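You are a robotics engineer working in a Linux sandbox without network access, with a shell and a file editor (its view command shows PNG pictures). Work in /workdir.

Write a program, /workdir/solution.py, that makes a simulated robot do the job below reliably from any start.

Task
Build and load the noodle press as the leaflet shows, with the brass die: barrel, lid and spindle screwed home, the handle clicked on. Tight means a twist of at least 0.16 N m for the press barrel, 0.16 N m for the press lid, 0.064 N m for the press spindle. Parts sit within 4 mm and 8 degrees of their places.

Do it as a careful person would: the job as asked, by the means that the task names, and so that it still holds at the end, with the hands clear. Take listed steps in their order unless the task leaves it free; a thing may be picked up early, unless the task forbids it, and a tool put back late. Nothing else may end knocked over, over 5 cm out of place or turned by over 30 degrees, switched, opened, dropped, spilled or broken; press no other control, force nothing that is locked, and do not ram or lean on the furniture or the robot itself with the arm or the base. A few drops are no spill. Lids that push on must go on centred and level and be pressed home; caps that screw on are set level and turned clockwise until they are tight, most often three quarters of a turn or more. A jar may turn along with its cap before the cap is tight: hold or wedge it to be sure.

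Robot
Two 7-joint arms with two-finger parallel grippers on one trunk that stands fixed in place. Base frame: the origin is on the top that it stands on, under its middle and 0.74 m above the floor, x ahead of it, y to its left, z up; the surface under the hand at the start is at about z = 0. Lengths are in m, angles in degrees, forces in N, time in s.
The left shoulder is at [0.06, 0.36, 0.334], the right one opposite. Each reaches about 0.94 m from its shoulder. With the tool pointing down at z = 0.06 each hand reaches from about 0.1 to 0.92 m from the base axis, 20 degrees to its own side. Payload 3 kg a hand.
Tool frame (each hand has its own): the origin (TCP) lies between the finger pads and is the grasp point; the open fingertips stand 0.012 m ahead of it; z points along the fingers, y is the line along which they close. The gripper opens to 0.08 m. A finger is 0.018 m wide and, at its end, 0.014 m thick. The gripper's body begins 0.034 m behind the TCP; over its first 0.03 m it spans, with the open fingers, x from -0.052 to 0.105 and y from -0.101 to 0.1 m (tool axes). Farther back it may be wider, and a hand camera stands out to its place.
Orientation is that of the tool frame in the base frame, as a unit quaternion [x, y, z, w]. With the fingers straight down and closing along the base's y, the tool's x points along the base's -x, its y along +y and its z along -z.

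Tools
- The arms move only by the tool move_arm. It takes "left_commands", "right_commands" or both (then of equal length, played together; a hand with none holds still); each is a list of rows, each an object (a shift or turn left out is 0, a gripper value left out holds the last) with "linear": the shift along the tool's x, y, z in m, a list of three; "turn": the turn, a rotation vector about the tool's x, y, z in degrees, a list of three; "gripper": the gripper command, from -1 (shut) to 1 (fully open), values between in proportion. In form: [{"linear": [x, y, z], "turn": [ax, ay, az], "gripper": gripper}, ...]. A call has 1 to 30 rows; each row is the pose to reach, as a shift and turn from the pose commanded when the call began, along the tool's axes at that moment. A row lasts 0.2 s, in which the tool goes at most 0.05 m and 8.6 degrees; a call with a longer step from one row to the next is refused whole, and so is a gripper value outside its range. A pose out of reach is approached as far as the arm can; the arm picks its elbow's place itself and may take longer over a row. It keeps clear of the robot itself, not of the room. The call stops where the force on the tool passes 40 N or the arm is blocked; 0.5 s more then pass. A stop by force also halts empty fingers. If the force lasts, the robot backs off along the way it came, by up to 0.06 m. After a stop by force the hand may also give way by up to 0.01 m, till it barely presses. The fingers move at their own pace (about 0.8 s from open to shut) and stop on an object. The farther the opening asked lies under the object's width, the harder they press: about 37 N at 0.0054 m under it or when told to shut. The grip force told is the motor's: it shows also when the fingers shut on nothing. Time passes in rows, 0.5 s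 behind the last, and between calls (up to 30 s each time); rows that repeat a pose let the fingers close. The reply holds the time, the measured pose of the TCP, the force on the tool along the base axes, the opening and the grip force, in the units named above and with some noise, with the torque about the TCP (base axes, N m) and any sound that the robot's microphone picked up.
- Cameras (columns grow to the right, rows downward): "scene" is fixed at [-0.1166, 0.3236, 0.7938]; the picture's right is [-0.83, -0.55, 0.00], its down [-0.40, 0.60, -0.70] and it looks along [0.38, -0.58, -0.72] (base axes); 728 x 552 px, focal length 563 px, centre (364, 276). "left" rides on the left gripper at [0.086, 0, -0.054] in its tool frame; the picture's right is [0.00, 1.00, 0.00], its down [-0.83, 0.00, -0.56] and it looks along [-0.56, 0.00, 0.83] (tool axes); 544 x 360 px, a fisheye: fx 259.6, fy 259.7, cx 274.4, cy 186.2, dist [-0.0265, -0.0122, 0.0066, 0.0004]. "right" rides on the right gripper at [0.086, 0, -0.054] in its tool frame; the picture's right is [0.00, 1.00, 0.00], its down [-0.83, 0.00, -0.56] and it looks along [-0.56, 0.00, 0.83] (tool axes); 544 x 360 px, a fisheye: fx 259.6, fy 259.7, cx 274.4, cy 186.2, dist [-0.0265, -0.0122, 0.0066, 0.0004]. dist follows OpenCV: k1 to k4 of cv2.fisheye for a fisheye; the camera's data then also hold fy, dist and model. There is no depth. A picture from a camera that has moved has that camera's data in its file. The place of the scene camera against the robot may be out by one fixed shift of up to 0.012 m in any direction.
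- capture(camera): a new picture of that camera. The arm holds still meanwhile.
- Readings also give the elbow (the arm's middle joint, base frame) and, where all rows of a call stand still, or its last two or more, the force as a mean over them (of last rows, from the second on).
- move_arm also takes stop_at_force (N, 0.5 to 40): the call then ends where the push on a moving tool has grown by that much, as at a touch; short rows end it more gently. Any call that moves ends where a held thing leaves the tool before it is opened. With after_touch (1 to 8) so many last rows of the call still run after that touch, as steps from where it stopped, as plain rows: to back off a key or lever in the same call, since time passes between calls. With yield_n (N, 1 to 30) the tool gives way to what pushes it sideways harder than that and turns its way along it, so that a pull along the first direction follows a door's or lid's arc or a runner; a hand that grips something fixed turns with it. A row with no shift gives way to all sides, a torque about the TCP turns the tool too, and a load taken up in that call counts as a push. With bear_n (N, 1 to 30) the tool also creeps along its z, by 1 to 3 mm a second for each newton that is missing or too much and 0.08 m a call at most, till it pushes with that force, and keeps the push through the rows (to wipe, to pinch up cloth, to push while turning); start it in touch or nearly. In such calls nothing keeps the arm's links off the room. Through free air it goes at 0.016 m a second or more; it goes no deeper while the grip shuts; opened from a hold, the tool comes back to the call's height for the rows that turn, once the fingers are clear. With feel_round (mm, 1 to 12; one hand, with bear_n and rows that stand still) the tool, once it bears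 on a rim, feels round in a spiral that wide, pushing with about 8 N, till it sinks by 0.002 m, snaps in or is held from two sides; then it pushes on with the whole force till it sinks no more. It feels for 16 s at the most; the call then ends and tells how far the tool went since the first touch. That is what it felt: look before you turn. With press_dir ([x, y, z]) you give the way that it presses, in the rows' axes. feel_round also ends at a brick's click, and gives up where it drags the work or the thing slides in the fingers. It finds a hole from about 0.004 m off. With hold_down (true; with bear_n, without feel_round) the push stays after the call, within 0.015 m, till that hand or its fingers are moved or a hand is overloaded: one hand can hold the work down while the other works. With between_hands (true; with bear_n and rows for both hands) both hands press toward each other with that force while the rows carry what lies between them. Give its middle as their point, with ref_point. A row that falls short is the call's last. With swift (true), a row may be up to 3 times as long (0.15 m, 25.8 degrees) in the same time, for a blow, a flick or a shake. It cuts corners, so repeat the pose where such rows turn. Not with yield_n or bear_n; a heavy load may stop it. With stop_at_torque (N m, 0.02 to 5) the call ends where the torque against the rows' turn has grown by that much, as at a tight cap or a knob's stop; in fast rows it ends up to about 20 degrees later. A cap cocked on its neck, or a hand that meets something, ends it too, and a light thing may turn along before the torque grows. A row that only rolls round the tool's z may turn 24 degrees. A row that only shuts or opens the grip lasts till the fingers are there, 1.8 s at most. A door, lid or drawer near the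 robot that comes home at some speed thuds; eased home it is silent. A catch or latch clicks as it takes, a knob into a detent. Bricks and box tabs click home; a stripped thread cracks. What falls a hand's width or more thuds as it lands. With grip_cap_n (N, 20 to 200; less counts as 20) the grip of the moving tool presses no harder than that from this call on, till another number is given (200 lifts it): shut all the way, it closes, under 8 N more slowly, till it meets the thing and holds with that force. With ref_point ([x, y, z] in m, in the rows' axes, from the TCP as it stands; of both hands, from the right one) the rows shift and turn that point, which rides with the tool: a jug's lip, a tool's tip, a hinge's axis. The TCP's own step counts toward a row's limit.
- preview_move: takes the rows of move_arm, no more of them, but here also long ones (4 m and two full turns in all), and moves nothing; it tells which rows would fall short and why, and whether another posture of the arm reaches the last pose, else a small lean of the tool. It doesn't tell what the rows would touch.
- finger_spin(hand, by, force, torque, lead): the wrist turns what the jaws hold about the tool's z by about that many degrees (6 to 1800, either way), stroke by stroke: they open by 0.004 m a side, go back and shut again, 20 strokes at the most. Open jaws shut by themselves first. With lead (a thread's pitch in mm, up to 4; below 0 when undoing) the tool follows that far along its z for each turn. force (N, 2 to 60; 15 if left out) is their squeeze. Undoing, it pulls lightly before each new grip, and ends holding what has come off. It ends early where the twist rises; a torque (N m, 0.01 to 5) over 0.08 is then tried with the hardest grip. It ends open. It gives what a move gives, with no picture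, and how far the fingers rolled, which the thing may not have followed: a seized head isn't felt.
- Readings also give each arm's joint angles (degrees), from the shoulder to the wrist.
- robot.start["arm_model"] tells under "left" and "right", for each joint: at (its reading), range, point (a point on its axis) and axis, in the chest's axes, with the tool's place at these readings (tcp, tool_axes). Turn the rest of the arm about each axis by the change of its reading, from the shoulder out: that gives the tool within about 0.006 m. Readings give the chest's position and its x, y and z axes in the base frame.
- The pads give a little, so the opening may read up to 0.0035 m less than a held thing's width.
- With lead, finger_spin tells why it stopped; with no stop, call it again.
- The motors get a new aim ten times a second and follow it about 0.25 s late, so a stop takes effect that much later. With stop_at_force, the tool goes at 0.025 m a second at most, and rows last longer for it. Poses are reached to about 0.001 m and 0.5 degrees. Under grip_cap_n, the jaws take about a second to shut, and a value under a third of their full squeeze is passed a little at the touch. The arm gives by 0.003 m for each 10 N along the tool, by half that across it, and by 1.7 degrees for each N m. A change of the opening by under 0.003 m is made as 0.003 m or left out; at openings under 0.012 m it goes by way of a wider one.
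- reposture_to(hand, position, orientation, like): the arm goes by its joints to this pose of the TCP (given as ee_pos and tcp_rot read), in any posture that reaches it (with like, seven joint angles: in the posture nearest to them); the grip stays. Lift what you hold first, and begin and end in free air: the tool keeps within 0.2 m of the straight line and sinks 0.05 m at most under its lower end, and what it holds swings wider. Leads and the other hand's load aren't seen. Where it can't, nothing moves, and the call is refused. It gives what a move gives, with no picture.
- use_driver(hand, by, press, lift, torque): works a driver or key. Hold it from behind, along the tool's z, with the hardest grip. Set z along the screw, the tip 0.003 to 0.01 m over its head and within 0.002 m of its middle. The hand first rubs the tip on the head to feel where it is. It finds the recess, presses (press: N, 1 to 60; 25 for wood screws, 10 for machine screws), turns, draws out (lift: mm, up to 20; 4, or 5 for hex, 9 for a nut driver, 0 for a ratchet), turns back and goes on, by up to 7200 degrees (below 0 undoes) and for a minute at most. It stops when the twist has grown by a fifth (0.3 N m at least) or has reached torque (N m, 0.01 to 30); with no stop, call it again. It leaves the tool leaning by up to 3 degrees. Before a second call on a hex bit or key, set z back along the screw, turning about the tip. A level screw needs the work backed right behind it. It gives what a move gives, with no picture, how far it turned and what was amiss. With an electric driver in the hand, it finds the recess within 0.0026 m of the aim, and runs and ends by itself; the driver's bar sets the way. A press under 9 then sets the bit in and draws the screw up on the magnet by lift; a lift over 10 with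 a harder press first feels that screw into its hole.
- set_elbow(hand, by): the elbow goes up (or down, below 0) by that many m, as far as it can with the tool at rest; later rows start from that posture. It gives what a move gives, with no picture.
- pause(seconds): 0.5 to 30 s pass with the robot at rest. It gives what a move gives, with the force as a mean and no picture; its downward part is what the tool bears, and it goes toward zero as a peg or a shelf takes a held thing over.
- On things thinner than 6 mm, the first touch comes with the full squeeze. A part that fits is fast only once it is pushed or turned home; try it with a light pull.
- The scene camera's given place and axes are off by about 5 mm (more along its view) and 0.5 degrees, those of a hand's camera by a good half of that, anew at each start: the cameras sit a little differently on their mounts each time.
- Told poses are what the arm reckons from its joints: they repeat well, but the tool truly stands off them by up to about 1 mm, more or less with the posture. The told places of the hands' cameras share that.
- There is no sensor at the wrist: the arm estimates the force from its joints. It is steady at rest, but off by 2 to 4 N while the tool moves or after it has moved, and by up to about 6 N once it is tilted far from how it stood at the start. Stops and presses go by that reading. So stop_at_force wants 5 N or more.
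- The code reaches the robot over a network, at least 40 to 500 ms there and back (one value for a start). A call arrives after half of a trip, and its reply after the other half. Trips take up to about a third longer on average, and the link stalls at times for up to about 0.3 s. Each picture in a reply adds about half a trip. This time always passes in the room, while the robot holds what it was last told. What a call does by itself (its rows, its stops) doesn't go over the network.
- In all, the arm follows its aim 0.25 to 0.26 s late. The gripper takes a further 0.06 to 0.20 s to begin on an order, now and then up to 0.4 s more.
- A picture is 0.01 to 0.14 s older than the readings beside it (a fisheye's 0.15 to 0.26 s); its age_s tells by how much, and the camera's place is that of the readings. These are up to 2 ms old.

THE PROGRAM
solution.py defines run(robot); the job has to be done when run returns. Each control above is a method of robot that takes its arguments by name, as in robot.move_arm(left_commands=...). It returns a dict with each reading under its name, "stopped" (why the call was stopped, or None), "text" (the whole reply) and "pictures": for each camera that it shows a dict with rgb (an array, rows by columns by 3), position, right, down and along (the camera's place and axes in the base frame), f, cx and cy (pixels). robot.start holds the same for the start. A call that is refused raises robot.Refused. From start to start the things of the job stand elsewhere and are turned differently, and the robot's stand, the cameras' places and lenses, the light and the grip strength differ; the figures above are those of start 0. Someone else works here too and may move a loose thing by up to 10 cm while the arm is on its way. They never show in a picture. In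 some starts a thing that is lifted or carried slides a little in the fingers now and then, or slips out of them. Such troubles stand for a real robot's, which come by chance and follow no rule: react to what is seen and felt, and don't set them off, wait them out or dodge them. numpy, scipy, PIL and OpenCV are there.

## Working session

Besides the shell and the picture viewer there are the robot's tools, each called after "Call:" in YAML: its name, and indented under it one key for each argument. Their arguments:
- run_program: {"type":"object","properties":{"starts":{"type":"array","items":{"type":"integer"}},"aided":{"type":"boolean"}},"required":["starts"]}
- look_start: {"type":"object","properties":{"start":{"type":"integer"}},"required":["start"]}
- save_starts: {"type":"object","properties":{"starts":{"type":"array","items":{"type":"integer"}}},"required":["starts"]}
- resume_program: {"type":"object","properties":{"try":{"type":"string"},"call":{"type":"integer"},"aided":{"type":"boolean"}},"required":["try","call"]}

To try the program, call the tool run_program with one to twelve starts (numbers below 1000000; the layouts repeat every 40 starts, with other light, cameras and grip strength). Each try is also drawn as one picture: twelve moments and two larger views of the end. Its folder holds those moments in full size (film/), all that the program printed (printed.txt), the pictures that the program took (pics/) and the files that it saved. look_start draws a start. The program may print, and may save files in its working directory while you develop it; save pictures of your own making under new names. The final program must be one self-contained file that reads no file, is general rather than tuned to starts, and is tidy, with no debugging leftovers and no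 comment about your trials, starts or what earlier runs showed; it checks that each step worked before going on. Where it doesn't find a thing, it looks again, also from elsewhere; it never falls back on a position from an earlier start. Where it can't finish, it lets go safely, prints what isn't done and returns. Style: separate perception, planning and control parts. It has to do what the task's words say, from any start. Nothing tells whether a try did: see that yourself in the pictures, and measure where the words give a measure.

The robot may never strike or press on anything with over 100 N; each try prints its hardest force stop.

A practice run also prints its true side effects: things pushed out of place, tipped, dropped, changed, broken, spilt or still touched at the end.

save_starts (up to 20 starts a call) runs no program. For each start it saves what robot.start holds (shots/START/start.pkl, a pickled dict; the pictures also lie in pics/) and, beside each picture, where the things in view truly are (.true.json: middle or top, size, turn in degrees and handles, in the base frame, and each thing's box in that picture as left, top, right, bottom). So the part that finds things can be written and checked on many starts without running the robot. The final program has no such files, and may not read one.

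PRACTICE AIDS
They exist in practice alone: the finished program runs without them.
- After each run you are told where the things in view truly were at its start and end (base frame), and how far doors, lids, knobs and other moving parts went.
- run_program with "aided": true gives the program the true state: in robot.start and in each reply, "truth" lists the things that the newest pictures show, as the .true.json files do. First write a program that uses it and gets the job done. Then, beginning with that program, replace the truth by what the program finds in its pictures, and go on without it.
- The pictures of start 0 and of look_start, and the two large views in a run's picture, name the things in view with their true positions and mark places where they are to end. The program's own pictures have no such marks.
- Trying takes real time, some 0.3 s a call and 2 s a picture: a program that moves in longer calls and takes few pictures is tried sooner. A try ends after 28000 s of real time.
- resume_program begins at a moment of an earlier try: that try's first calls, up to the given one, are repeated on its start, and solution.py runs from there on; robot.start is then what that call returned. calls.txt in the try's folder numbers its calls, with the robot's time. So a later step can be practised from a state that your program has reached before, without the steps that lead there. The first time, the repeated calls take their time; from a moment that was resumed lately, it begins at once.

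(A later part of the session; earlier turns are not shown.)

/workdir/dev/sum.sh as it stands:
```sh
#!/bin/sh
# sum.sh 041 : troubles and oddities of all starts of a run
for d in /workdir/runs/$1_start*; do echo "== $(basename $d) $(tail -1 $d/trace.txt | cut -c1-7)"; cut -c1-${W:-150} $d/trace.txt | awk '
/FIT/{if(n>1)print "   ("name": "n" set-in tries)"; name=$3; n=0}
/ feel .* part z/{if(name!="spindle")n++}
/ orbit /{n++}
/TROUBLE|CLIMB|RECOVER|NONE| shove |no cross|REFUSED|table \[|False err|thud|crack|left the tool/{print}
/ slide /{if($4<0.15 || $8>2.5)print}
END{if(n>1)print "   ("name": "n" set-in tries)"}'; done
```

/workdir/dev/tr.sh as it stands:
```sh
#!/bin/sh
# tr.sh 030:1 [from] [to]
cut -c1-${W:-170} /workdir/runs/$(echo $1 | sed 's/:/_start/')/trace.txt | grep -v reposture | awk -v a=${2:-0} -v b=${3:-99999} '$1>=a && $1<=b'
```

Call:
run_program:
  starts: [6,7,8,9,19,44,84,13,45,47,48,49]
  aided: true

```text
start 6: the program ran to its end; ended at 840 s after 324 calls; force stops 0; side effects: none; picture: runs/050_start6/film.png
truly, at the start (base frame, m): brass vermicelli die middle [0.4, -0.202, 0.007], turned 161.0 degrees; rice dough roll middle [0.364, 0.228, 0.034], turned 86.0 degrees; press piston middle [0.486, -0.2, 0.012], turned -8.0 degrees; press barrel middle [0.458, -0.044, 0.028], turned 22.0 degrees; press lid middle [0.321, -0.398, 0.019], turned -134.0 degrees; press spindle middle [0.404, -0.287, 0.056], turned -97.0 degrees; press handle middle [0.131, -0.142, 0.012], turned -165.0 degrees; leaflet middle [0.63, -0.138, 0.133], turned -90.0 degrees; spindle block middle [0.404, -0.287, 0.015], turned 83.0 degrees
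truly, at the end (base frame, m): press barrel middle [0.31, -0.11, 0.108], turned -18.0 degrees; press lid middle [0.31, -0.11, 0.162], turned -138.0 degrees; press spindle middle [0.31, -0.11, 0.217], turned -95.0 degrees; press handle middle [0.31, -0.11, 0.264], turned 90.0 degrees
The press is built and loaded.

start 7: the program ran to its end; ended at 944 s after 367 calls; force stops 0; side effects: np dough broken; picture: runs/050_start7/film.png
truly, at the start (base frame, m): brass vermicelli die middle [0.386, 0.185, 0.007], turned 150.0 degrees; rice dough roll middle [0.432, 0.32, 0.034], turned 101.0 degrees; press piston middle [0.46, -0.081, 0.012], turned 78.0 degrees; press barrel middle [0.421, 0.085, 0.027], turned -123.0 degrees; press lid middle [0.182, 0.016, 0.019], turned -143.0 degrees; press spindle middle [0.364, -0.039, 0.056], turned -94.0 degrees; press handle middle [0.246, -0.138, 0.012], turned -47.0 degrees; leaflet middle [0.653, 0.163, 0.133], turned -88.0 degrees; spindle block middle [0.364, -0.039, 0.015], turned 86.0 degrees; dough saucer middle [0.432, 0.32, 0.007], turned 101.0 degrees; steel ribbon die middle [0.26, 0.38, 0.007], turned -90.0 degrees
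truly, at the end (base frame, m): press barrel middle [0.31, 0.14, 0.108], turned -45.0 degrees; press lid middle [0.31, 0.14, 0.162], turned 157.0 degrees; press spindle middle [0.31, 0.14, 0.217], turned -15.0 degrees; press handle middle [0.31, 0.14, 0.264], turned -90.0 degrees
The press is built and loaded.

start 8: the program ran to its end; ended at 869 s after 320 calls; force stops 0; side effects: none; picture: runs/050_start8/film.png
truly, at the start (base frame, m): brass vermicelli die middle [0.313, -0.268, 0.007], turned -30.0 degrees; rice dough roll middle [0.454, 0.144, 0.034], turned 81.0 degrees; press piston middle [0.453, -0.429, 0.012], turned 105.0 degrees; press barrel middle [0.296, -0.036, 0.03], turned 56.0 degrees; press lid middle [0.222, -0.165, 0.019], turned -20.0 degrees; press spindle middle [0.467, -0.249, 0.056], turned -51.0 degrees; press handle middle [0.199, -0.569, 0.012], turned 32.0 degrees; leaflet middle [0.651, -0.276, 0.133], turned -95.0 degrees; spindle block middle [0.467, -0.249, 0.015], turned 129.0 degrees; dough saucer middle [0.454, 0.144, 0.007], turned 81.0 degrees
truly, at the end (base frame, m): press barrel middle [0.31, -0.16, 0.108], turned 30.0 degrees; press lid middle [0.31, -0.16, 0.162], turned -81.0 degrees; press spindle middle [0.31, -0.16, 0.217], turned -1.0 degrees; press handle middle [0.31, -0.16, 0.264], turned 90.0 degrees
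The press is built and loaded.

start 9: the program ran to its end; ended at 831 s after 345 calls; force stops 0; side effects: none; picture: runs/050_start9/film.png
truly, at the start (base frame, m): brass vermicelli die middle [0.129, 0.139, 0.007], turned 121.0 degrees; rice dough roll middle [0.363, 0.414, 0.034], turned 71.0 degrees; press piston middle [0.127, -0.156, 0.012], turned -6.0 degrees; press barrel middle [0.467, 0.039, 0.027], turned 120.0 degrees; press lid middle [0.471, 0.217, 0.019], turned 144.0 degrees; press spindle middle [0.351, -0.063, 0.056], turned -108.0 degrees; press handle middle [0.149, -0.008, 0.012], turned -10.0 degrees; dough saucer middle [0.363, 0.414, 0.007], turned 71.0 degrees; leaflet middle [0.651, 0.12, 0.133], turned -84.0 degrees; steel ribbon die middle [0.26, 0.38, 0.007], turned -90.0 degrees
truly, at the end (base frame, m): press piston middle [0.31, 0.14, 0.153], turned 150.0 degrees; press barrel middle [0.31, 0.14, 0.108], turned -30.0 degrees; press lid middle [0.31, 0.14, 0.162], turned -142.0 degrees; press spindle middle [0.31, 0.14, 0.217], turned -15.0 degrees; press handle middle [0.31, 0.14, 0.264], turned -90.0 degrees
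Trying again, as the die slipped out of the fingers.
The press is built and loaded.

start 19: the program ran to its end; ended at 975 s after 367 calls; force stops 0; side effects: none; picture: runs/050_start19/film.png
truly, at the start (base frame, m): brass vermicelli die middle [0.414, 0.212, 0.007], turned -55.0 degrees; rice dough roll middle [0.38, 0.521, 0.034], turned 117.0 degrees; press piston middle [0.411, 0.054, 0.012], turned 56.0 degrees; press barrel middle [0.278, 0.267, 0.027], turned 151.0 degrees; press lid middle [0.235, -0.163, 0.019], turned -156.0 degrees; press spindle middle [0.314, -0.007, 0.056], turned -110.0 degrees; press handle middle [0.149, 0.076, 0.012], turned -108.0 degrees; leaflet middle [0.598, 0.244, 0.133], turned -92.0 degrees; dough saucer middle [0.38, 0.521, 0.007], turned 117.0 degrees; spindle block middle [0.314, -0.007, 0.015], turned 70.0 degrees; gas knob middle [0.425, 0.68, 0.014], turned -135.0 degrees; steel ribbon die middle [0.21, 0.43, 0.007], turned -90.0 degrees; inner cap middle [0.34, 0.685, 0.007], turned -90.0 degrees; gas knob middle [0.425, 0.755, 0.014], turned -55.0 degrees
truly, at the end (base frame, m): press piston middle [0.26, 0.19, 0.153], turned 44.0 degrees; press barrel middle [0.26, 0.19, 0.108], turned -30.0 degrees; press lid middle [0.26, 0.19, 0.162], turned -112.0 degrees; press spindle middle [0.26, 0.19, 0.217], turned -32.0 degrees; press handle middle [0.26, 0.19, 0.264], turned -90.0 degrees; brass flame ring middle [0.225, 0.94, 0.008], turned -90.0 degrees
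Trying again, as the fingers did not get hold of the piston.
The press is built and loaded.

start 44: the program ran to its end; ended at 833 s after 336 calls; force stops 1, the hardest at 40 N; side effects: none; picture: runs/050_start44/film.png
truly, at the start (base frame, m): brass vermicelli die middle [0.483, 0.097, 0.007], turned 103.0 degrees; rice dough roll middle [0.374, 0.306, 0.034], turned 68.0 degrees; press piston middle [0.301, -0.27, 0.012], turned -105.0 degrees; press barrel middle [0.432, -0.093, 0.027], turned 10.0 degrees; press lid middle [0.186, -0.018, 0.019], turned 55.0 degrees; press spindle middle [0.282, -0.142, 0.056], turned -105.0 degrees; press handle middle [0.385, -0.406, 0.012], turned -62.0 degrees; leaflet middle [0.646, -0.098, 0.133], turned -92.0 degrees; dough saucer middle [0.374, 0.306, 0.007], turned 68.0 degrees; steel ribbon die middle [0.26, 0.23, 0.007], turned -90.0 degrees; spindle block middle [0.282, -0.142, 0.015], turned 75.0 degrees
truly, at the end (base frame, m): press barrel middle [0.31, -0.01, 0.108], turned -44.0 degrees; press lid middle [0.31, -0.01, 0.162], turned 128.0 degrees; press spindle middle [0.31, -0.01, 0.217], turned -46.0 degrees; press handle middle [0.31, -0.01, 0.264], turned -90.0 degrees
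The press is built and loaded.

start 84: the program ran to its end; ended at 803 s after 332 calls; force stops 0; side effects: none; picture: runs/050_start84/film.png
truly, at the start (base frame, m): brass vermicelli die middle [0.483, 0.097, 0.007], turned 103.0 degrees; rice dough roll middle [0.374, 0.306, 0.034], turned 68.0 degrees; press piston middle [0.301, -0.27, 0.012], turned -105.0 degrees; press barrel middle [0.432, -0.093, 0.027], turned 10.0 degrees; press lid middle [0.186, -0.018, 0.019], turned 55.0 degrees; press spindle middle [0.282, -0.142, 0.056], turned -105.0 degrees; press handle middle [0.385, -0.406, 0.012], turned -62.0 degrees; leaflet middle [0.646, -0.098, 0.133], turned -92.0 degrees; dough saucer middle [0.374, 0.306, 0.007], turned 68.0 degrees; steel ribbon die middle [0.26, 0.23, 0.007], turned -90.0 degrees
truly, at the end (base frame, m): press barrel middle [0.31, -0.01, 0.108], turned -45.0 degrees; press lid middle [0.31, -0.01, 0.162], turned 128.0 degrees; press spindle middle [0.31, -0.01, 0.217], turned -45.0 degrees; press handle middle [0.31, -0.01, 0.264], turned -90.0 degrees
The press is built and loaded.

start 13: the program ran to its end; ended at 1673 s after 712 calls; force stops 1, the hardest at 43 N; side effects: none; picture: runs/050_start13/film.png
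truly, at the start (base frame, m): brass vermicelli die middle [0.286, 0.091, 0.007], turned 99.0 degrees; rice dough roll middle [0.394, 0.238, 0.034], turned 93.0 degrees; press piston middle [0.442, 0.075, 0.012], turned 166.0 degrees; press barrel middle [0.411, -0.113, 0.027], turned 33.0 degrees; press lid middle [0.224, -0.275, 0.019], turned -35.0 degrees; press spindle middle [0.442, -0.246, 0.056], turned -66.0 degrees; press handle middle [0.249, -0.407, 0.012], turned 57.0 degrees; leaflet middle [0.656, -0.12, 0.133], turned -95.0 degrees; spindle block middle [0.442, -0.246, 0.015], turned 114.0 degrees
truly, at the end (base frame, m): press barrel middle [0.31, -0.06, 0.108], turned -165.0 degrees; press lid middle [0.31, -0.06, 0.162], turned 41.0 degrees; press spindle middle [0.31, -0.06, 0.217], turned -40.0 degrees; press handle middle [0.31, -0.06, 0.265], turned 90.0 degrees
Trying again, as the piston slipped out of the fingers.
Trying again, as the left arm did not get through: stopped in row 3 (left hand): the force on the tool passed its limit at 43 N (the readings are from after the stop); the commanded pose is now the measured one.
Trying again, as the spindle keeps turning up elsewhere.
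Trying again, as the spindle keeps turning up elsewhere.
Trying again, as the spindle keeps turning up elsewhere.
The press is built and loaded.

start 45: the program ran to its end; ended at 805 s after 323 calls; force stops 0; side effects: none; picture: runs/050_start45/film.png
truly, at the start (base frame, m): brass vermicelli die middle [0.248, -0.26, 0.007], turned 35.0 degrees; rice dough roll middle [0.355, 0.221, 0.034], turned 95.0 degrees; press piston middle [0.479, -0.155, 0.012], turned 136.0 degrees; press barrel middle [0.476, 0.122, 0.027], turned -55.0 degrees; press lid middle [0.471, 0.005, 0.019], turned 79.0 degrees; press spindle middle [0.374, -0.265, 0.056], turned -126.0 degrees; press handle middle [0.465, -0.402, 0.012], turned 146.0 degrees; leaflet middle [0.648, -0.16, 0.133], turned -91.0 degrees; spindle block middle [0.374, -0.265, 0.015], turned 54.0 degrees
truly, at the end (base frame, m): press barrel middle [0.31, -0.11, 0.108], turned 30.0 degrees; press lid middle [0.31, -0.11, 0.162], turned 17.0 degrees; press spindle middle [0.31, -0.11, 0.217], turned -62.0 degrees; press handle middle [0.31, -0.11, 0.264], turned -89.0 degrees
The press is built and loaded.

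start 47: the program ran to its end; ended at 800 s after 326 calls; force stops 0; side effects: none; picture: runs/050_start47/film.png
truly, at the start (base frame, m): brass vermicelli die middle [0.386, 0.185, 0.007], turned 150.0 degrees; rice dough roll middle [0.433, 0.319, 0.034], turned 101.0 degrees; press piston middle [0.46, -0.082, 0.012], turned 78.0 degrees; press barrel middle [0.421, 0.085, 0.027], turned -123.0 degrees; press lid middle [0.182, 0.016, 0.019], turned -143.0 degrees; press spindle middle [0.364, -0.039, 0.056], turned -94.0 degrees; press handle middle [0.246, -0.138, 0.012], turned -47.0 degrees; leaflet middle [0.653, 0.162, 0.133], turned -88.0 degrees; dough saucer middle [0.433, 0.319, 0.007], turned 101.0 degrees; steel ribbon die middle [0.26, 0.38, 0.007], turned -90.0 degrees; spindle block middle [0.364, -0.039, 0.015], turned 86.0 degrees
truly, at the end (base frame, m): press barrel middle [0.31, 0.14, 0.108], turned -45.0 degrees; press lid middle [0.31, 0.14, 0.162], turned 157.0 degrees; press spindle middle [0.31, 0.14, 0.217], turned -15.0 degrees; press handle middle [0.31, 0.14, 0.264], turned -90.0 degrees
The press is built and loaded.

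start 48: the program ran to its end; ended at 974 s after 423 calls; force stops 1, the hardest at 46 N; side effects: none; picture: runs/050_start48/film.png
truly, at the start (base frame, m): brass vermicelli die middle [0.313, -0.268, 0.007], turned -30.0 degrees; rice dough roll middle [0.454, 0.144, 0.034], turned 81.0 degrees; press piston middle [0.453, -0.429, 0.012], turned 105.0 degrees; press barrel middle [0.296, -0.036, 0.03], turned 56.0 degrees; press lid middle [0.222, -0.165, 0.019], turned -20.0 degrees; press spindle middle [0.467, -0.249, 0.056], turned -51.0 degrees; press handle middle [0.199, -0.569, 0.012], turned 32.0 degrees; leaflet middle [0.651, -0.276, 0.133], turned -95.0 degrees; spindle block middle [0.467, -0.249, 0.015], turned 129.0 degrees; dough saucer middle [0.454, 0.144, 0.007], turned 81.0 degrees; steel ribbon die middle [0.26, 0.08, 0.007], turned -90.0 degrees
truly, at the end (base frame, m): press barrel middle [0.31, -0.16, 0.108], turned 30.0 degrees; press lid middle [0.31, -0.16, 0.162], turned -81.0 degrees; press spindle middle [0.31, -0.16, 0.217], turned 118.0 degrees; press handle middle [0.31, -0.16, 0.264], turned 90.0 degrees
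Trying again, as the left arm did not get through: stopped in row 2 (left hand): the force on the tool passed its limit at 46 N (the readings are from after the stop); the commanded pose is now the measured one.
The press is built and loaded.

start 49: the program ran to its end; ended at 918 s after 354 calls; force stops 0; side effects: none; picture: runs/050_start49/film.png
truly, at the start (base frame, m): brass vermicelli die middle [0.129, 0.139, 0.007], turned 121.0 degrees; rice dough roll middle [0.363, 0.414, 0.034], turned 71.0 degrees; press piston middle [0.127, -0.156, 0.012], turned -6.0 degrees; press barrel middle [0.467, 0.039, 0.027], turned 120.0 degrees; press lid middle [0.471, 0.217, 0.019], turned 144.0 degrees; press spindle middle [0.351, -0.063, 0.056], turned -108.0 degrees; press handle middle [0.149, -0.008, 0.012], turned -10.0 degrees; dough saucer middle [0.363, 0.414, 0.007], turned 71.0 degrees; gas knob middle [0.475, 0.63, 0.014], turned -135.0 degrees; spindle block middle [0.351, -0.063, 0.015], turned 72.0 degrees; inner cap middle [0.39, 0.635, 0.007], turned -90.0 degrees; leaflet middle [0.651, 0.12, 0.133], turned -84.0 degrees; steel ribbon die middle [0.26, 0.38, 0.007], turned -90.0 degrees; gas knob middle [0.475, 0.705, 0.014], turned -55.0 degrees; brass inner crown middle [0.39, 0.715, 0.01], turned -90.0 degrees
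truly, at the end (base frame, m): press barrel middle [0.31, 0.14, 0.108], turned -30.0 degrees; press lid middle [0.31, 0.14, 0.162], turned -141.0 degrees; press spindle middle [0.31, 0.14, 0.217], turned -16.0 degrees; press handle middle [0.31, 0.14, 0.264], turned 91.0 degrees
The press is built and loaded.
```

```bash
cd /workdir && dev/sum.sh 050; grep -h leaning runs/050*/trace.txt | cut -c1-80
```

```text
== 050_start13 1673.1 
 415.5    move_arm stopped in row 5 (left hand): the held thing left the tool; the commanded p  
 418.9 TROUBLE the piston slipped out of the fingers
 418.9 RECOVER piston [0.442, 0.073, 0.063]
 619.3  slide 45 0.25 [-9.7, 0.0, -3.1] 8.1 deg err [-1.4, 2.2, 26.3] tilt 8/14 yaw 105/13.0 (before err [-4.0, 2.9, 23.7] tilt 0/14 yaw 105/13.0)
 623.9 TROUBLE the left arm did not get through: stopped in row 3 (left hand): the force on the tool passed its limit at 43 N (the readings are from a
 623.9 RECOVER spindle [0.311, -0.063, 0.268]
 630.6  slide 46 0.26 [-1.9, -0.0, 2.0] 5.1 deg err [1.2, 2.5, 16.2] tilt 5/21 yaw 21/-70.0 (before err [2.2, 8.8, 18.4] tilt 0/21 yaw 21/-70.0)
 648.4  plan spindle NONE
 648.4  shove spindle right top [251.3, -443.8, 36.8] [72.6, -68.8, 0.0] lean 35 swing 0 cpu 6.1
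 696.5  plan spindle NONE
 696.5  shove spindle right push [267.1, -561.9, 23.1] [14.0, 32.1, 0.0] lean 20 swing -120 cpu 7.2
 716.2  see 52 block 0.00 False err [-1.8, 0.7, 0.0] tilt 0/0
 748.6  plan spindle NONE
 748.6  shove spindle right push [437.8, -347.4, 23.1] [5.2, 64.8, 0.0] lean 20 swing 0 cpu 4.8
 785.0  plan spindle NONE
 785.0  shove spindle right push [444.0, -310.3, 23.1] [-1.7, 65.0, 0.0] lean 20 swing -0 cpu 5.4
 796.7  see 59 block 0.04 False err [3.9, -28.3, 0.0] tilt 0/0
 821.8  plan spindle NONE
 821.8  shove spindle right push [447.9, -290.9, 23.1] [-3.8, 64.9, 0.0] lean 20 swing 0 cpu 5.0
 833.2  see 62 block 0.03 False err [5.4, -28.3, 0.0] tilt 0/0
 859.3 TROUBLE the spindle keeps turning up elsewhere
 859.3 RECOVER spindle [0.448, -0.172, 0.26]
 874.3  plan spindle NONE
 874.3  shove spindle right top [451.8, -219.8, 36.4] [-10.7, -99.4, 0.0] lean 50 swing 0 cpu 4.0
 913.5  plan spindle NONE
 913.5  shove spindle right push [445.2, -285.1, 23.1] [5.0, 64.8, 0.0] lean 20 swing 0 cpu 5.1
 924.9  see 70 block 0.04 False err [3.3, -27.9, 0.0] tilt 0/0
 951.6  plan spindle NONE
 951.6  shove spindle right push [451.4, -252.5, 23.1] [-2.7, 64.9, 0.0] lean 20 swing 0 cpu 4.4
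 989.8  plan spindle NONE
 989.8  shove spindle right top [448.4, -182.3, 36.4] [3.4, -64.9, 0.0] lean 50 swing 0 cpu 3.5
1033.5  plan spindle NONE
1033.5  shove spindle right push [414.8, -224.6, 20.7] [18.5, 29.7, 0.0] lean 0 swing 0 cpu 11.6
1061.4 TROUBLE the spindle keeps turning up elsewhere
1061.4 RECOVER spindle [0.48, -0.148, 0.26]
1076.1  plan spindle NONE
1076.1  shove spindle right push [451.0, -248.9, 23.1] [3.9, 64.9, 0.0] lean 20 swing 0 cpu 7.8
1089.6  see 85 block 0.04 False err [4.9, -28.5, 0.0] tilt 0/0
1113.6  plan spindle NONE
1113.6  shove spindle right push [486.7, -232.3, 23.1] [-19.5, 29.1, 0.0] lean 20 swing 0 cpu 10.7
1157.7  plan spindle NONE
1157.7  shove spindle right top [448.8, -166.8, 36.4] [5.1, -64.8, 0.0] lean 50 swing 0 cpu 5.0
1198.0  plan spindle NONE
1198.0  shove spindle right push [414.5, -215.4, 20.7] [14.6, 31.8, 0.0] lean 0 swing 0 cpu 12.4
1240.8  plan spindle NONE
1240.8  shove spindle right push [448.9, -216.5, 20.7] [-5.9, 34.5, 0.0] lean 0 swing 0 cpu 12.9
1284.6  plan spindle NONE
1284.6  shove spindle right push [506.4, -177.1, 23.1] [-33.8, 9.0, 0.0] lean 20 swing -30 cpu 6.9
1323.9 TROUBLE the spindle keeps turning up elsewhere
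1323.9 RECOVER spindle [0.393, -0.168, 0.261]
1339.1  plan spindle NONE
1339.1  shove spindle left top [416.6, -162.9, 36.8] [-16.9, -62.8, 0.0] lean 35 swing -0 cpu 6.7
1392.8  plan spindle NONE
1392.8  shove spindle left top [412.3, -161.9, 36.4] [-42.4, -49.3, 0.0] lean 50 swing 0 cpu 6.6
1479.9  slide 113 0.33 [-0.4, 0.0, 5.0] 4.1 deg err [-0.8, 0.1, -0.7] tilt 4/5 yaw 60/-35.0 (before err [-2.1, 0.8, 0.1] tilt 0/5 yaw 60/-35.0)
== 050_start19  974.4 
 231.2  plan barrel NONE
 231.2  shove barrel right push [359.0, 227.3, 37.9] [-57.0, 31.3, 0.0] lean 20 swing -90 cpu 7.4
 473.5  slide 32 0.41 [-5.1, 0.0, -0.7] 5.4 deg err [1.2, -0.9, -0.9] tilt 5/5 (before err [-0.4, 0.7, -0.1] tilt 0/5)
 527.0 TROUBLE the fingers did not get hold of the piston
 527.0 RECOVER piston [0.412, 0.054, 0.023]
== 050_start44  833.0 
 377.2    move_arm stopped in row 1 (right hand): the held thing left the tool; the commanded   
== 050_start45  804.8 
== 050_start47  799.5 
 208.9  plan barrel NONE
 208.9  shove barrel right top [421.6, 86.1, 70.8] [54.6, 83.8, 0.0] lean 0 swing 0 cpu 9.9
== 050_start48  973.9 
  56.5  see 7 barrel 0.01 False err [-41.6, 114.8, 16.0] tilt 0/89
 644.2  slide 52 0.34 [-20.7, 0.0, -7.4] 12.5 deg err [1.1, 0.3, 33.2] tilt 12/10 yaw 30/-1.0 (before err [-7.4, 5.3, 27.1] tilt 0/10 yaw 30/-1.0)
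 648.5 TROUBLE the left arm did not get through: stopped in row 2 (left hand): the force on the tool passed its limit at 46 N (the readings are from a
 648.5 RECOVER spindle [0.307, -0.161, 0.269]
 671.8  plan spindle NONE
 671.8  shove spindle right top [519.1, -303.5, 33.8] [-56.7, -82.4, 0.0] lean 0 swing 120 cpu 1.0
 775.0  slide 63 0.52 [-2.5, 0.0, 8.1] 5.8 deg err [0.3, -0.8, -1.6] tilt 6/7 yaw 30/122.0 (before err [-1.4, 2.1, -0.5] tilt 0/7 yaw 30/122.0)
== 050_start49  917.5 
   (spindle: 2 set-in tries)
 768.1  plan handle NONE
 768.1  shove handle left push [156.2, 46.4, 21.4] [-16.3, -98.7, 0.0] lean 0 swing 270 cpu 10.3
== 050_start6  839.9 
 461.7  slide 33 0.65 [1.0, 0.0, 1.1] 3.7 deg err [-0.6, -0.8, -0.7] tilt 3/3 (before err [-0.7, -1.0, 0.4] tilt 0/3)
 788.8  slide 45 0.49 [-1.8, 0.0, 1.8] 2.6 deg err [0.0, -1.3, 0.3] tilt 2/2 yaw -90/90.0 (before err [0.1, 0.5, 2.5] tilt 0/2 yaw -90/90.0)
== 050_start7  944.1 
 252.5  plan barrel NONE
 252.5  shove barrel right top [420.7, 87.5, 70.8] [54.6, 83.8, 0.0] lean 0 swing 0 cpu 9.5
 476.5    move_arm stopped in row 1 (right hand): the held thing left the tool; the commanded   
 481.9    move_arm stopped in row 1 (right hand): the held thing left the tool; the commanded   
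 484.4    move_arm stopped in row 1 (right hand): the held thing left the tool; the commanded   
 492.4    move_arm stopped in row 1 (right hand): the held thing left the tool; the commanded   
== 050_start8  868.6 
== 050_start84  802.8 
== 050_start9  831.0 
 185.5    move_arm stopped in row 4 (right hand): the held thing left the tool; the commanded   
 188.8 TROUBLE the die slipped out of the fingers
 188.8 RECOVER die [0.129, 0.139, 0.145]
 231.3  leaning 25 0.54 1.1 deg err [-0.3, -1.9, -1.2] tilt 1/0
 336.1  leaning 28 0.55 1.0 deg err [0.1, 0.3, -1.2] tilt 1/0
 263.6  leaning 25 0.49 0.8 deg err [0.7, 0.0, -0.8] tilt 1/0
 232.6  leaning 25 0.56 0.9 deg err [1.4, -1.5, -0.8] tilt 1/0
 299.9  leaning 28 0.57 0.5 deg err [0.4, 1.4, -1.1] tilt 1/0
 303.0  leaning 33 0.55 0.6 deg err [0.6, -1.5, -0.6] tilt 1/0
 261.9  leaning 25 0.58 0.6 deg err [-1.3, 0.5, -0.9] tilt 1/0
 272.0  leaning 25 0.50 1.1 deg err [0.5, 1.2, -2.0] tilt 1/0
 366.4  leaning 29 0.49 0.2 deg err [-0.8, 0.8, 0.3] tilt 0/0
 266.5  leaning 25 0.58 0.4 deg err [-1.4, 0.7, -0.7] tilt 0/0
 242.8  leaning 25 0.54 1.0 deg err [-0.6, -0.5, -0.8] tilt 1/0
 306.8  leaning 29 0.52 0.9 deg err [0.4, 0.0, -1.1] tilt 1/0
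```

```bash
cd /workdir && awk '/FIT dough/,/FIT lid/' runs/050_start7/trace.txt | grep -v reposture | cut -c1-200
```

```text
 453.6 FIT dough
 453.6  plan dough right press lean 0->0 open 0.058 cost 1.7 cpu 0.5
 458.9  see 31 saucer 0.90 True err [-0.2, 0.1, -0.5] tilt 0/0
 458.9  see 31 dough 0.61 True err [-0.0, -0.0, 0.0] tilt 0/0
 476.5    move_arm stopped in row 1 (right hand): the held thing left the tool; the commanded   
 481.9    move_arm stopped in row 1 (right hand): the held thing left the tool; the commanded   
 484.4    move_arm stopped in row 1 (right hand): the held thing left the tool; the commanded   
 492.4    move_arm stopped in row 1 (right hand): the held thing left the tool; the commanded   
 512.4   soft 0.0338 1.7
 519.2  slide 33 0.32 [2.3, 0.0, -0.9] 0.8 deg err [-0.8, 1.3, 1.3] tilt 1/1 (before err [-1.3, 3.2, 0.5] tilt 0/1)
 532.6   feel False to 0.1659 at [308.2, 142.8, 167.0] part z 0.1103 [0.1, 0.6, 2.1]
 536.0  loaded True
 536.0 FIT piston
 536.0  plan piston right press lean 0->0 open 0.062 cost 1.5 cpu 0.5
 541.2  see 35 piston 0.74 True err [-0.6, 0.3, 0.0] tilt 0/0
 552.8  gripped 36 0.63/1.00 moved [-0.2, 0.0, -0.0] 0.0 deg err [-1.1, 1.3, 0.0] tilt 0/0 gap 0.0427 
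 559.9  slide 37 0.62 [0.5, 0.0, -0.1] 0.5 deg err [-0.1, 0.7, 0.1] tilt 1/0 (before err [-0.2, 1.1, -0.0] tilt 0/0)
 566.0   feel False to 0.1669 at [309.5, 139.8, 167.4] part z 0.1445 [2.4, 3.0, 0.7]
 569.5  on_press 38 0.71/0.90 moved [-0.0, 0.0, 0.6] 0.0 deg err [-0.8, 0.7, -0.6] tilt 0/0 gap 0.0557 
 569.5 FIT lid
```

```bash
cd /workdir && W=200 dev/tr.sh 050:13 585 700; W=200 dev/tr.sh 050:48 610 680; cat dev/show.py | head -40
```

```text
 593.9    finger_spin the twist at the wrist rose to the torque asked for  114.0
 594.8    elbow [14.0, 8.0, 44.0, 139.0, -11.0, 35.0, -60.0] -> [14.0, 8.0, 44.0, 139.0, -11.0, 35.0, -60.0]
 594.8   spin left True [310.2, -60.1, 163.2]
 597.5  on_press 42 0.69/0.82 moved [0.0, 0.0, -0.5] 0.0 deg err [-0.1, -1.0, -0.0] tilt 0/0 gap 0.0748 
 597.5 FIT spindle
 597.5  plan spindle left press lean 0->0 open 0.038 cost 1.5 cpu 0.2
 602.4  see 43 block 0.55 True err [0.2, -1.3, 0.0] tilt 0/0
 602.4  see 43 spindle 0.49 True err [0.0, -1.8, 0.0] tilt 0/0 yaw 21/-66.0
 611.6  gripped 44 0.58/1.00 moved [-0.8, 0.0, 0.0] 0.0 deg err [-0.0, -2.6, 0.0] tilt 0/0 yaw 21/-70.0 gap 0.0196 
 619.3  slide 45 0.25 [-9.7, 0.0, -3.1] 8.1 deg err [-1.4, 2.2, 26.3] tilt 8/14 yaw 105/13.0 (before err [-4.0, 2.9, 23.7] tilt 0/14 yaw 105/13.0)
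 619.3  hanging 45 0.26/1.00 moved [3.9, 2.1, 0.4] 3.3 deg err [-2.6, 3.3, 26.2] tilt 5/14 yaw 105/13.0 gap 0.0092 (before err [-1.4, 2.2, 26.3] tilt 8/14 yaw 105/13.0)
 623.9    move_arm stopped in row 3 (left hand): the force on the tool passed its limit at 43   
 623.9 TROUBLE the left arm did not get through: stopped in row 3 (left hand): the force on the tool passed its limit at 43 N (the readings are from after 
 623.9 RECOVER spindle [0.311, -0.063, 0.268]
 630.6  slide 46 0.26 [-1.9, -0.0, 2.0] 5.1 deg err [1.2, 2.5, 16.2] tilt 5/21 yaw 21/-70.0 (before err [2.2, 8.8, 18.4] tilt 0/21 yaw 21/-70.0)
 630.6  hanging 46 0.14/1.00 moved [-1.5, -0.9, -0.1] 1.2 deg err [0.7, 2.0, 16.4] tilt 4/21 yaw 21/-70.0 gap 0.0095 (before err [1.2, 2.5, 16.2] tilt 5/21 yaw 21/-70.0)
 635.9   feel True to 0.0864 at [444.4, -238.9, 87.1] part z 0.0076 [-0.5, -1.4, 0.6]
 648.4  see 48 block 0.59 True err [-0.0, -1.7, 0.0] tilt 0/0
 648.4  see 48 block 0.62 True err [-0.0, -1.7, 0.0] tilt 0/0
 648.4  see 48 spindle 0.12 True err [-192.7, -157.1, -18.8] tilt 87/61 yaw 167/-90.0
 648.4  plan spindle NONE
 648.4  shove spindle right top [251.3, -443.8, 36.8] [72.6, -68.8, 0.0] lean 35 swing 0 cpu 6.1
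 674.8  see 49 block 0.56 True err [0.6, 1.2, 0.0] tilt 0/0
 674.8  see 49 spindle 0.17 True err [-197.9, -151.1, -18.8] tilt 87/61 yaw 159/-90.0
 684.6   feel False to 0.0248 at [250.8, -442.5, 25.5]  [0.8, -0.7, 0.7]
 696.5  see 51 handle 0.69 True err [-0.5, -1.1, -0.5] tilt 0/0 yaw 57/56.0
 696.5  see 51 block 0.48 True err [-1.8, 0.7, 0.0] tilt 0/0
 696.5  see 51 spindle 0.12 True err [-139.1, -195.8, -18.8] tilt 87/61 yaw 156/-90.0
 696.5  plan spindle NONE
 696.5  shove spindle right push [267.1, -561.9, 23.1] [14.0, 32.1, 0.0] lean 20 swing -120 cpu 7.2
 611.9  on_press 46 0.67/0.80 moved [-0.0, 0.0, -0.2] 0.0 deg err [0.7, -1.0, -0.3] tilt 0/0 gap 0.0735 
 611.9 FIT spindle
 611.9  plan spindle left press lean 0->0 open 0.038 cost 1.5 cpu 0.2
 621.4  see 47 block 0.67 True err [0.7, -1.6, 0.0] tilt 0/0
 621.4  see 47 spindle 0.43 True err [0.6, -1.9, 0.0] tilt 0/0 yaw 30/-51.0
 621.4  plan spindle left press lean 0->0 open 0.038 cost 1.5 cpu 0.2
 624.1  see 48 block 0.67 True err [0.9, -1.7, 0.0] tilt 0/0
 624.1  see 48 spindle 0.48 True err [0.9, -2.0, -0.0] tilt 0/0 yaw 36/-51.0
 624.1  plan spindle left press lean 0->0 open 0.038 cost 1.5 cpu 0.2
 626.5  see 49 block 0.70 True err [0.8, -1.6, 0.0] tilt 0/0
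 626.5  see 49 spindle 0.42 True err [0.8, -1.7, 0.0] tilt 0/0 yaw -20/-51.0
 626.5  plan spindle left press lean 0->0 open 0.038 cost 1.5 cpu 0.2
 629.0  see 50 block 0.68 True err [0.7, -1.6, 0.0] tilt 0/0
 629.0  see 50 spindle 0.38 True err [0.8, -1.6, 0.0] tilt 0/0 yaw -18/-51.0
 637.7  gripped 51 0.37/1.00 moved [-0.6, 0.0, -0.0] 0.0 deg err [0.8, -2.2, 0.0] tilt 0/1 yaw -18/-47.0 gap 0.0195 
 644.2  slide 52 0.34 [-20.7, 0.0, -7.4] 12.5 deg err [1.1, 0.3, 33.2] tilt 12/10 yaw 30/-1.0 (before err [-7.4, 5.3, 27.1] tilt 0/10 yaw 30/-1.0)
 644.2  hanging 52 0.23/1.00 moved [-5.4, -1.8, -1.7] 4.5 deg err [2.3, -1.1, 34.0] tilt 17/10 yaw 31/-1.0 gap 0.0090 (before err [1.1, 0.3, 33.2] tilt 12/10 yaw 30/-1.0)
 648.5    move_arm stopped in row 2 (left hand): the force on the tool passed its limit at 46   
 648.5 TROUBLE the left arm did not get through: stopped in row 2 (left hand): the force on the tool passed its limit at 46 N (the readings are from after 
 648.5 RECOVER spindle [0.307, -0.161, 0.269]
 654.6  slide 53 0.15 [2.7, 0.0, -0.4] 1.3 deg err [-5.2, 21.3, 17.0] tilt 1/28 yaw -17/-46.0 (before err [-4.8, 19.7, 16.6] tilt 0/28 yaw -17/-46.0)
 654.6  hanging 53 0.07/1.00 moved [2.3, -0.3, -0.1] 1.7 deg err [-5.5, 22.1, 17.1] tilt 3/28 yaw -17/-46.0 gap 0.0093 (before err [-5.2, 21.3, 17.0] tilt 1/28 yaw -17/-46.0)
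 658.9   feel True to 0.0849 at [468.5, -252.3, 92.3] part z 0.0121 [-0.1, 1.0, 1.3]
 671.8  see 55 block 0.76 True err [0.6, -2.0, 0.0] tilt 0/0
 671.8  see 55 block 0.75 True err [0.6, -2.0, 0.0] tilt 0/0
 671.8  see 55 spindle 0.25 True err [0.1, -1.5, 0.2] tilt 87/87 yaw 145/-122.0
 671.8  plan spindle NONE
 671.8  shove spindle right top [519.1, -303.5, 33.8] [-56.7, -82.4, 0.0] lean 0 swing 120 cpu 1.0
"""show.py run idx,idx,.. [cols] [scale] [crop]  : logged pictures"""
from env import *
def lview(e):
    eye=Eye(); eye.mount=e['mount']; eye.wood=e['wood']; v=View(e['pic'],eye,e['tool'],e['gap']); v.rgb=e['pic']['rgb']; v.tag=e['tag']; return v
def rdir(x): return x if os.path.isdir(x) else glob.glob('runs/'+x.replace(':','_start'))[0]
if __name__=='__main__':
    L=readlog(rdir(sys.argv[1])); f=float(sys.argv[4]) if len(sys.argv)>4 else 1; ims=[]
    for i in map(int,sys.argv[2].split(',')):
        im=L[i]['pic']['rgb'].copy()
        if len(sys.argv)>5: x0,x1,y0,y1=map(int,sys.argv[5].split(',')); im=im[y0:y1,x0:x1]
        im=cv2.resize(im,None,fx=f,fy=f,interpolation=cv2.INTER_CUBIC); cv2.putText(im,'%d %s'%(i,L[i]['tag']),(4,14),0,0.5,(0,255,0)); ims.append(im)
    save('v/a.png',grid(ims,int(sys.argv[3]) if len(sys.argv)>3 else 3))
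```

```bash
cd /workdir && ls runs/050_start7; awk '$2>458 && $2<520' runs/050_start7/calls.txt | head -70 | cut -c1-100 | paste - - - -
```

```text
calls.txt
film
film.png
log.pkl
pics
printed.txt
solution.py
trace.txt
169 458.9 s move_arm	170 459.2 s capture	171 459.9 s preview_move	172 461.1 s move_arm
173 462.7 s move_arm	174 464.3 s move_arm	175 467.3 s move_arm	176 468.9 s move_arm
177 470.2 s move_arm	178 471.4 s move_arm	179 472.6 s move_arm	180 474.0 s move_arm
181 475.1 s move_arm	182 476.5 s move_arm	183 478.1 s move_arm	184 479.2 s move_arm
185 480.4 s move_arm	186 481.9 s move_arm	187 483.0 s move_arm	188 484.4 s move_arm
189 485.7 s move_arm	190 487.6 s move_arm	191 488.8 s move_arm	192 489.9 s move_arm
193 491.1 s move_arm	194 492.4 s move_arm	195 493.6 s move_arm	196 495.2 s move_arm
197 496.4 s move_arm	198 497.3 s move_arm	199 498.3 s move_arm	200 504.1 s move_arm
201 505.2 s move_arm	202 506.4 s move_arm	203 507.6 s move_arm	204 508.8 s move_arm
205 510.0 s move_arm	206 511.4 s move_arm	207 512.4 s move_arm	208 512.6 s capture
209 514.7 s move_arm	210 515.1 s preview_move	211 519.2 s move_arm	212 519.5 s capture
```

```bash
cd /workdir && python3 dev/show.py 050:13 44,45,46 3 1 && cp v/a.png v/b.png && python3 dev/show.py 050:48 51,52,53 3 1 && python3 -c "
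import cv2,numpy as np
cv2.imwrite('v/a.png',np.vstack([cv2.imread('v/b.png'),cv2.imread('v/a.png')]))"; grep -h " soft " runs/04[6-9]*/trace.txt runs/050*/trace.txt | awk '{printf "%s/%s  ",$3,$4}'; cat dev/x_probe.py | head -30
```

```text
0.0369/1.2  0.0369/1.4  0.0358/2.2  0.0368/1.1  0.0365/1.3  0.0372/1.8  0.036/1.1  0.0369/1.0  0.0372/1.2  0.037/1.4  0.0368/1.7  0.0369/1.0  0.0372/1.3  0.0336/4.3  0.0366/1.2  0.0359/2.1  0.0367/1.1  0.0374/0.9  0.0371/1.2  0.0367/0.6  0.0369/2.0  0.0356/1.6  0.0371/1.2  0.037/1.2  0.037/1.8  0.0374/1.6  0.0363/1.7  0.037/0.9  0.0364/1.2  0.0338/1.7  0.0365/1.1  0.0366/1.2  0.0372/1.2  
def run(robot):
    import re
    J=_J['job']=Job(robot); L,R=J.arms; rng=np.random.default_rng(1)
    for a in J.arms: a.open_to(.06); a.rise(max(.36-a.aim[2,3],0))
    L.reposture(L.kinematics.solve(Mover.home(L)[None])[0][0]); L.reposture(L.PARKED)
    out=[]
    for batch in range(3):
      R.reposture(R.kinematics.solve(frame([(.36,-.1,.2),(.36,.1,.2),(.36,-.3,.25)][batch],hand_axes([30,50,0][batch]))[None])[0][0])
      n=0
      while n<(300,400,150)[batch]:
        if batch==0: p=(rng.uniform(-.02,.16),rng.uniform(-.14,.1),rng.choice([.02,.02,.06,.1,.2,.3]))
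        elif batch==1: p=(rng.uniform(-.02,.25),rng.uniform(.05,.36),rng.choice([.02,.02,.06,.1,.2,.3,.4]))
        else: p=(rng.uniform(.05,.3),rng.uniform(-.45,-.15),rng.choice([.02,.02,.06,.1]))
        yaw=rng.uniform(-180,180); lean=rng.choice([0,0,15,30,45,60,-15,-30,-45,-60])
        g=frame(p,hand_axes(yaw,lean)); first=R.joints; (last,),m=R.kinematics.solve(g[None])
        if m[0]<3: continue
        n+=1
        qs=first+(1-np.linspace(1,0,31)[1:,None]**1.6)*(last-first)
        way=R.kinematics.tools(qs)
        r=robot.preview_move(right_commands=R.rows(way))['text']
        out.append(dict(way=way,qs=qs,text=r,q0=first,left=L.joints))
    pickle.dump(out,open('prev.pkl','wb')); print(len(out))
```

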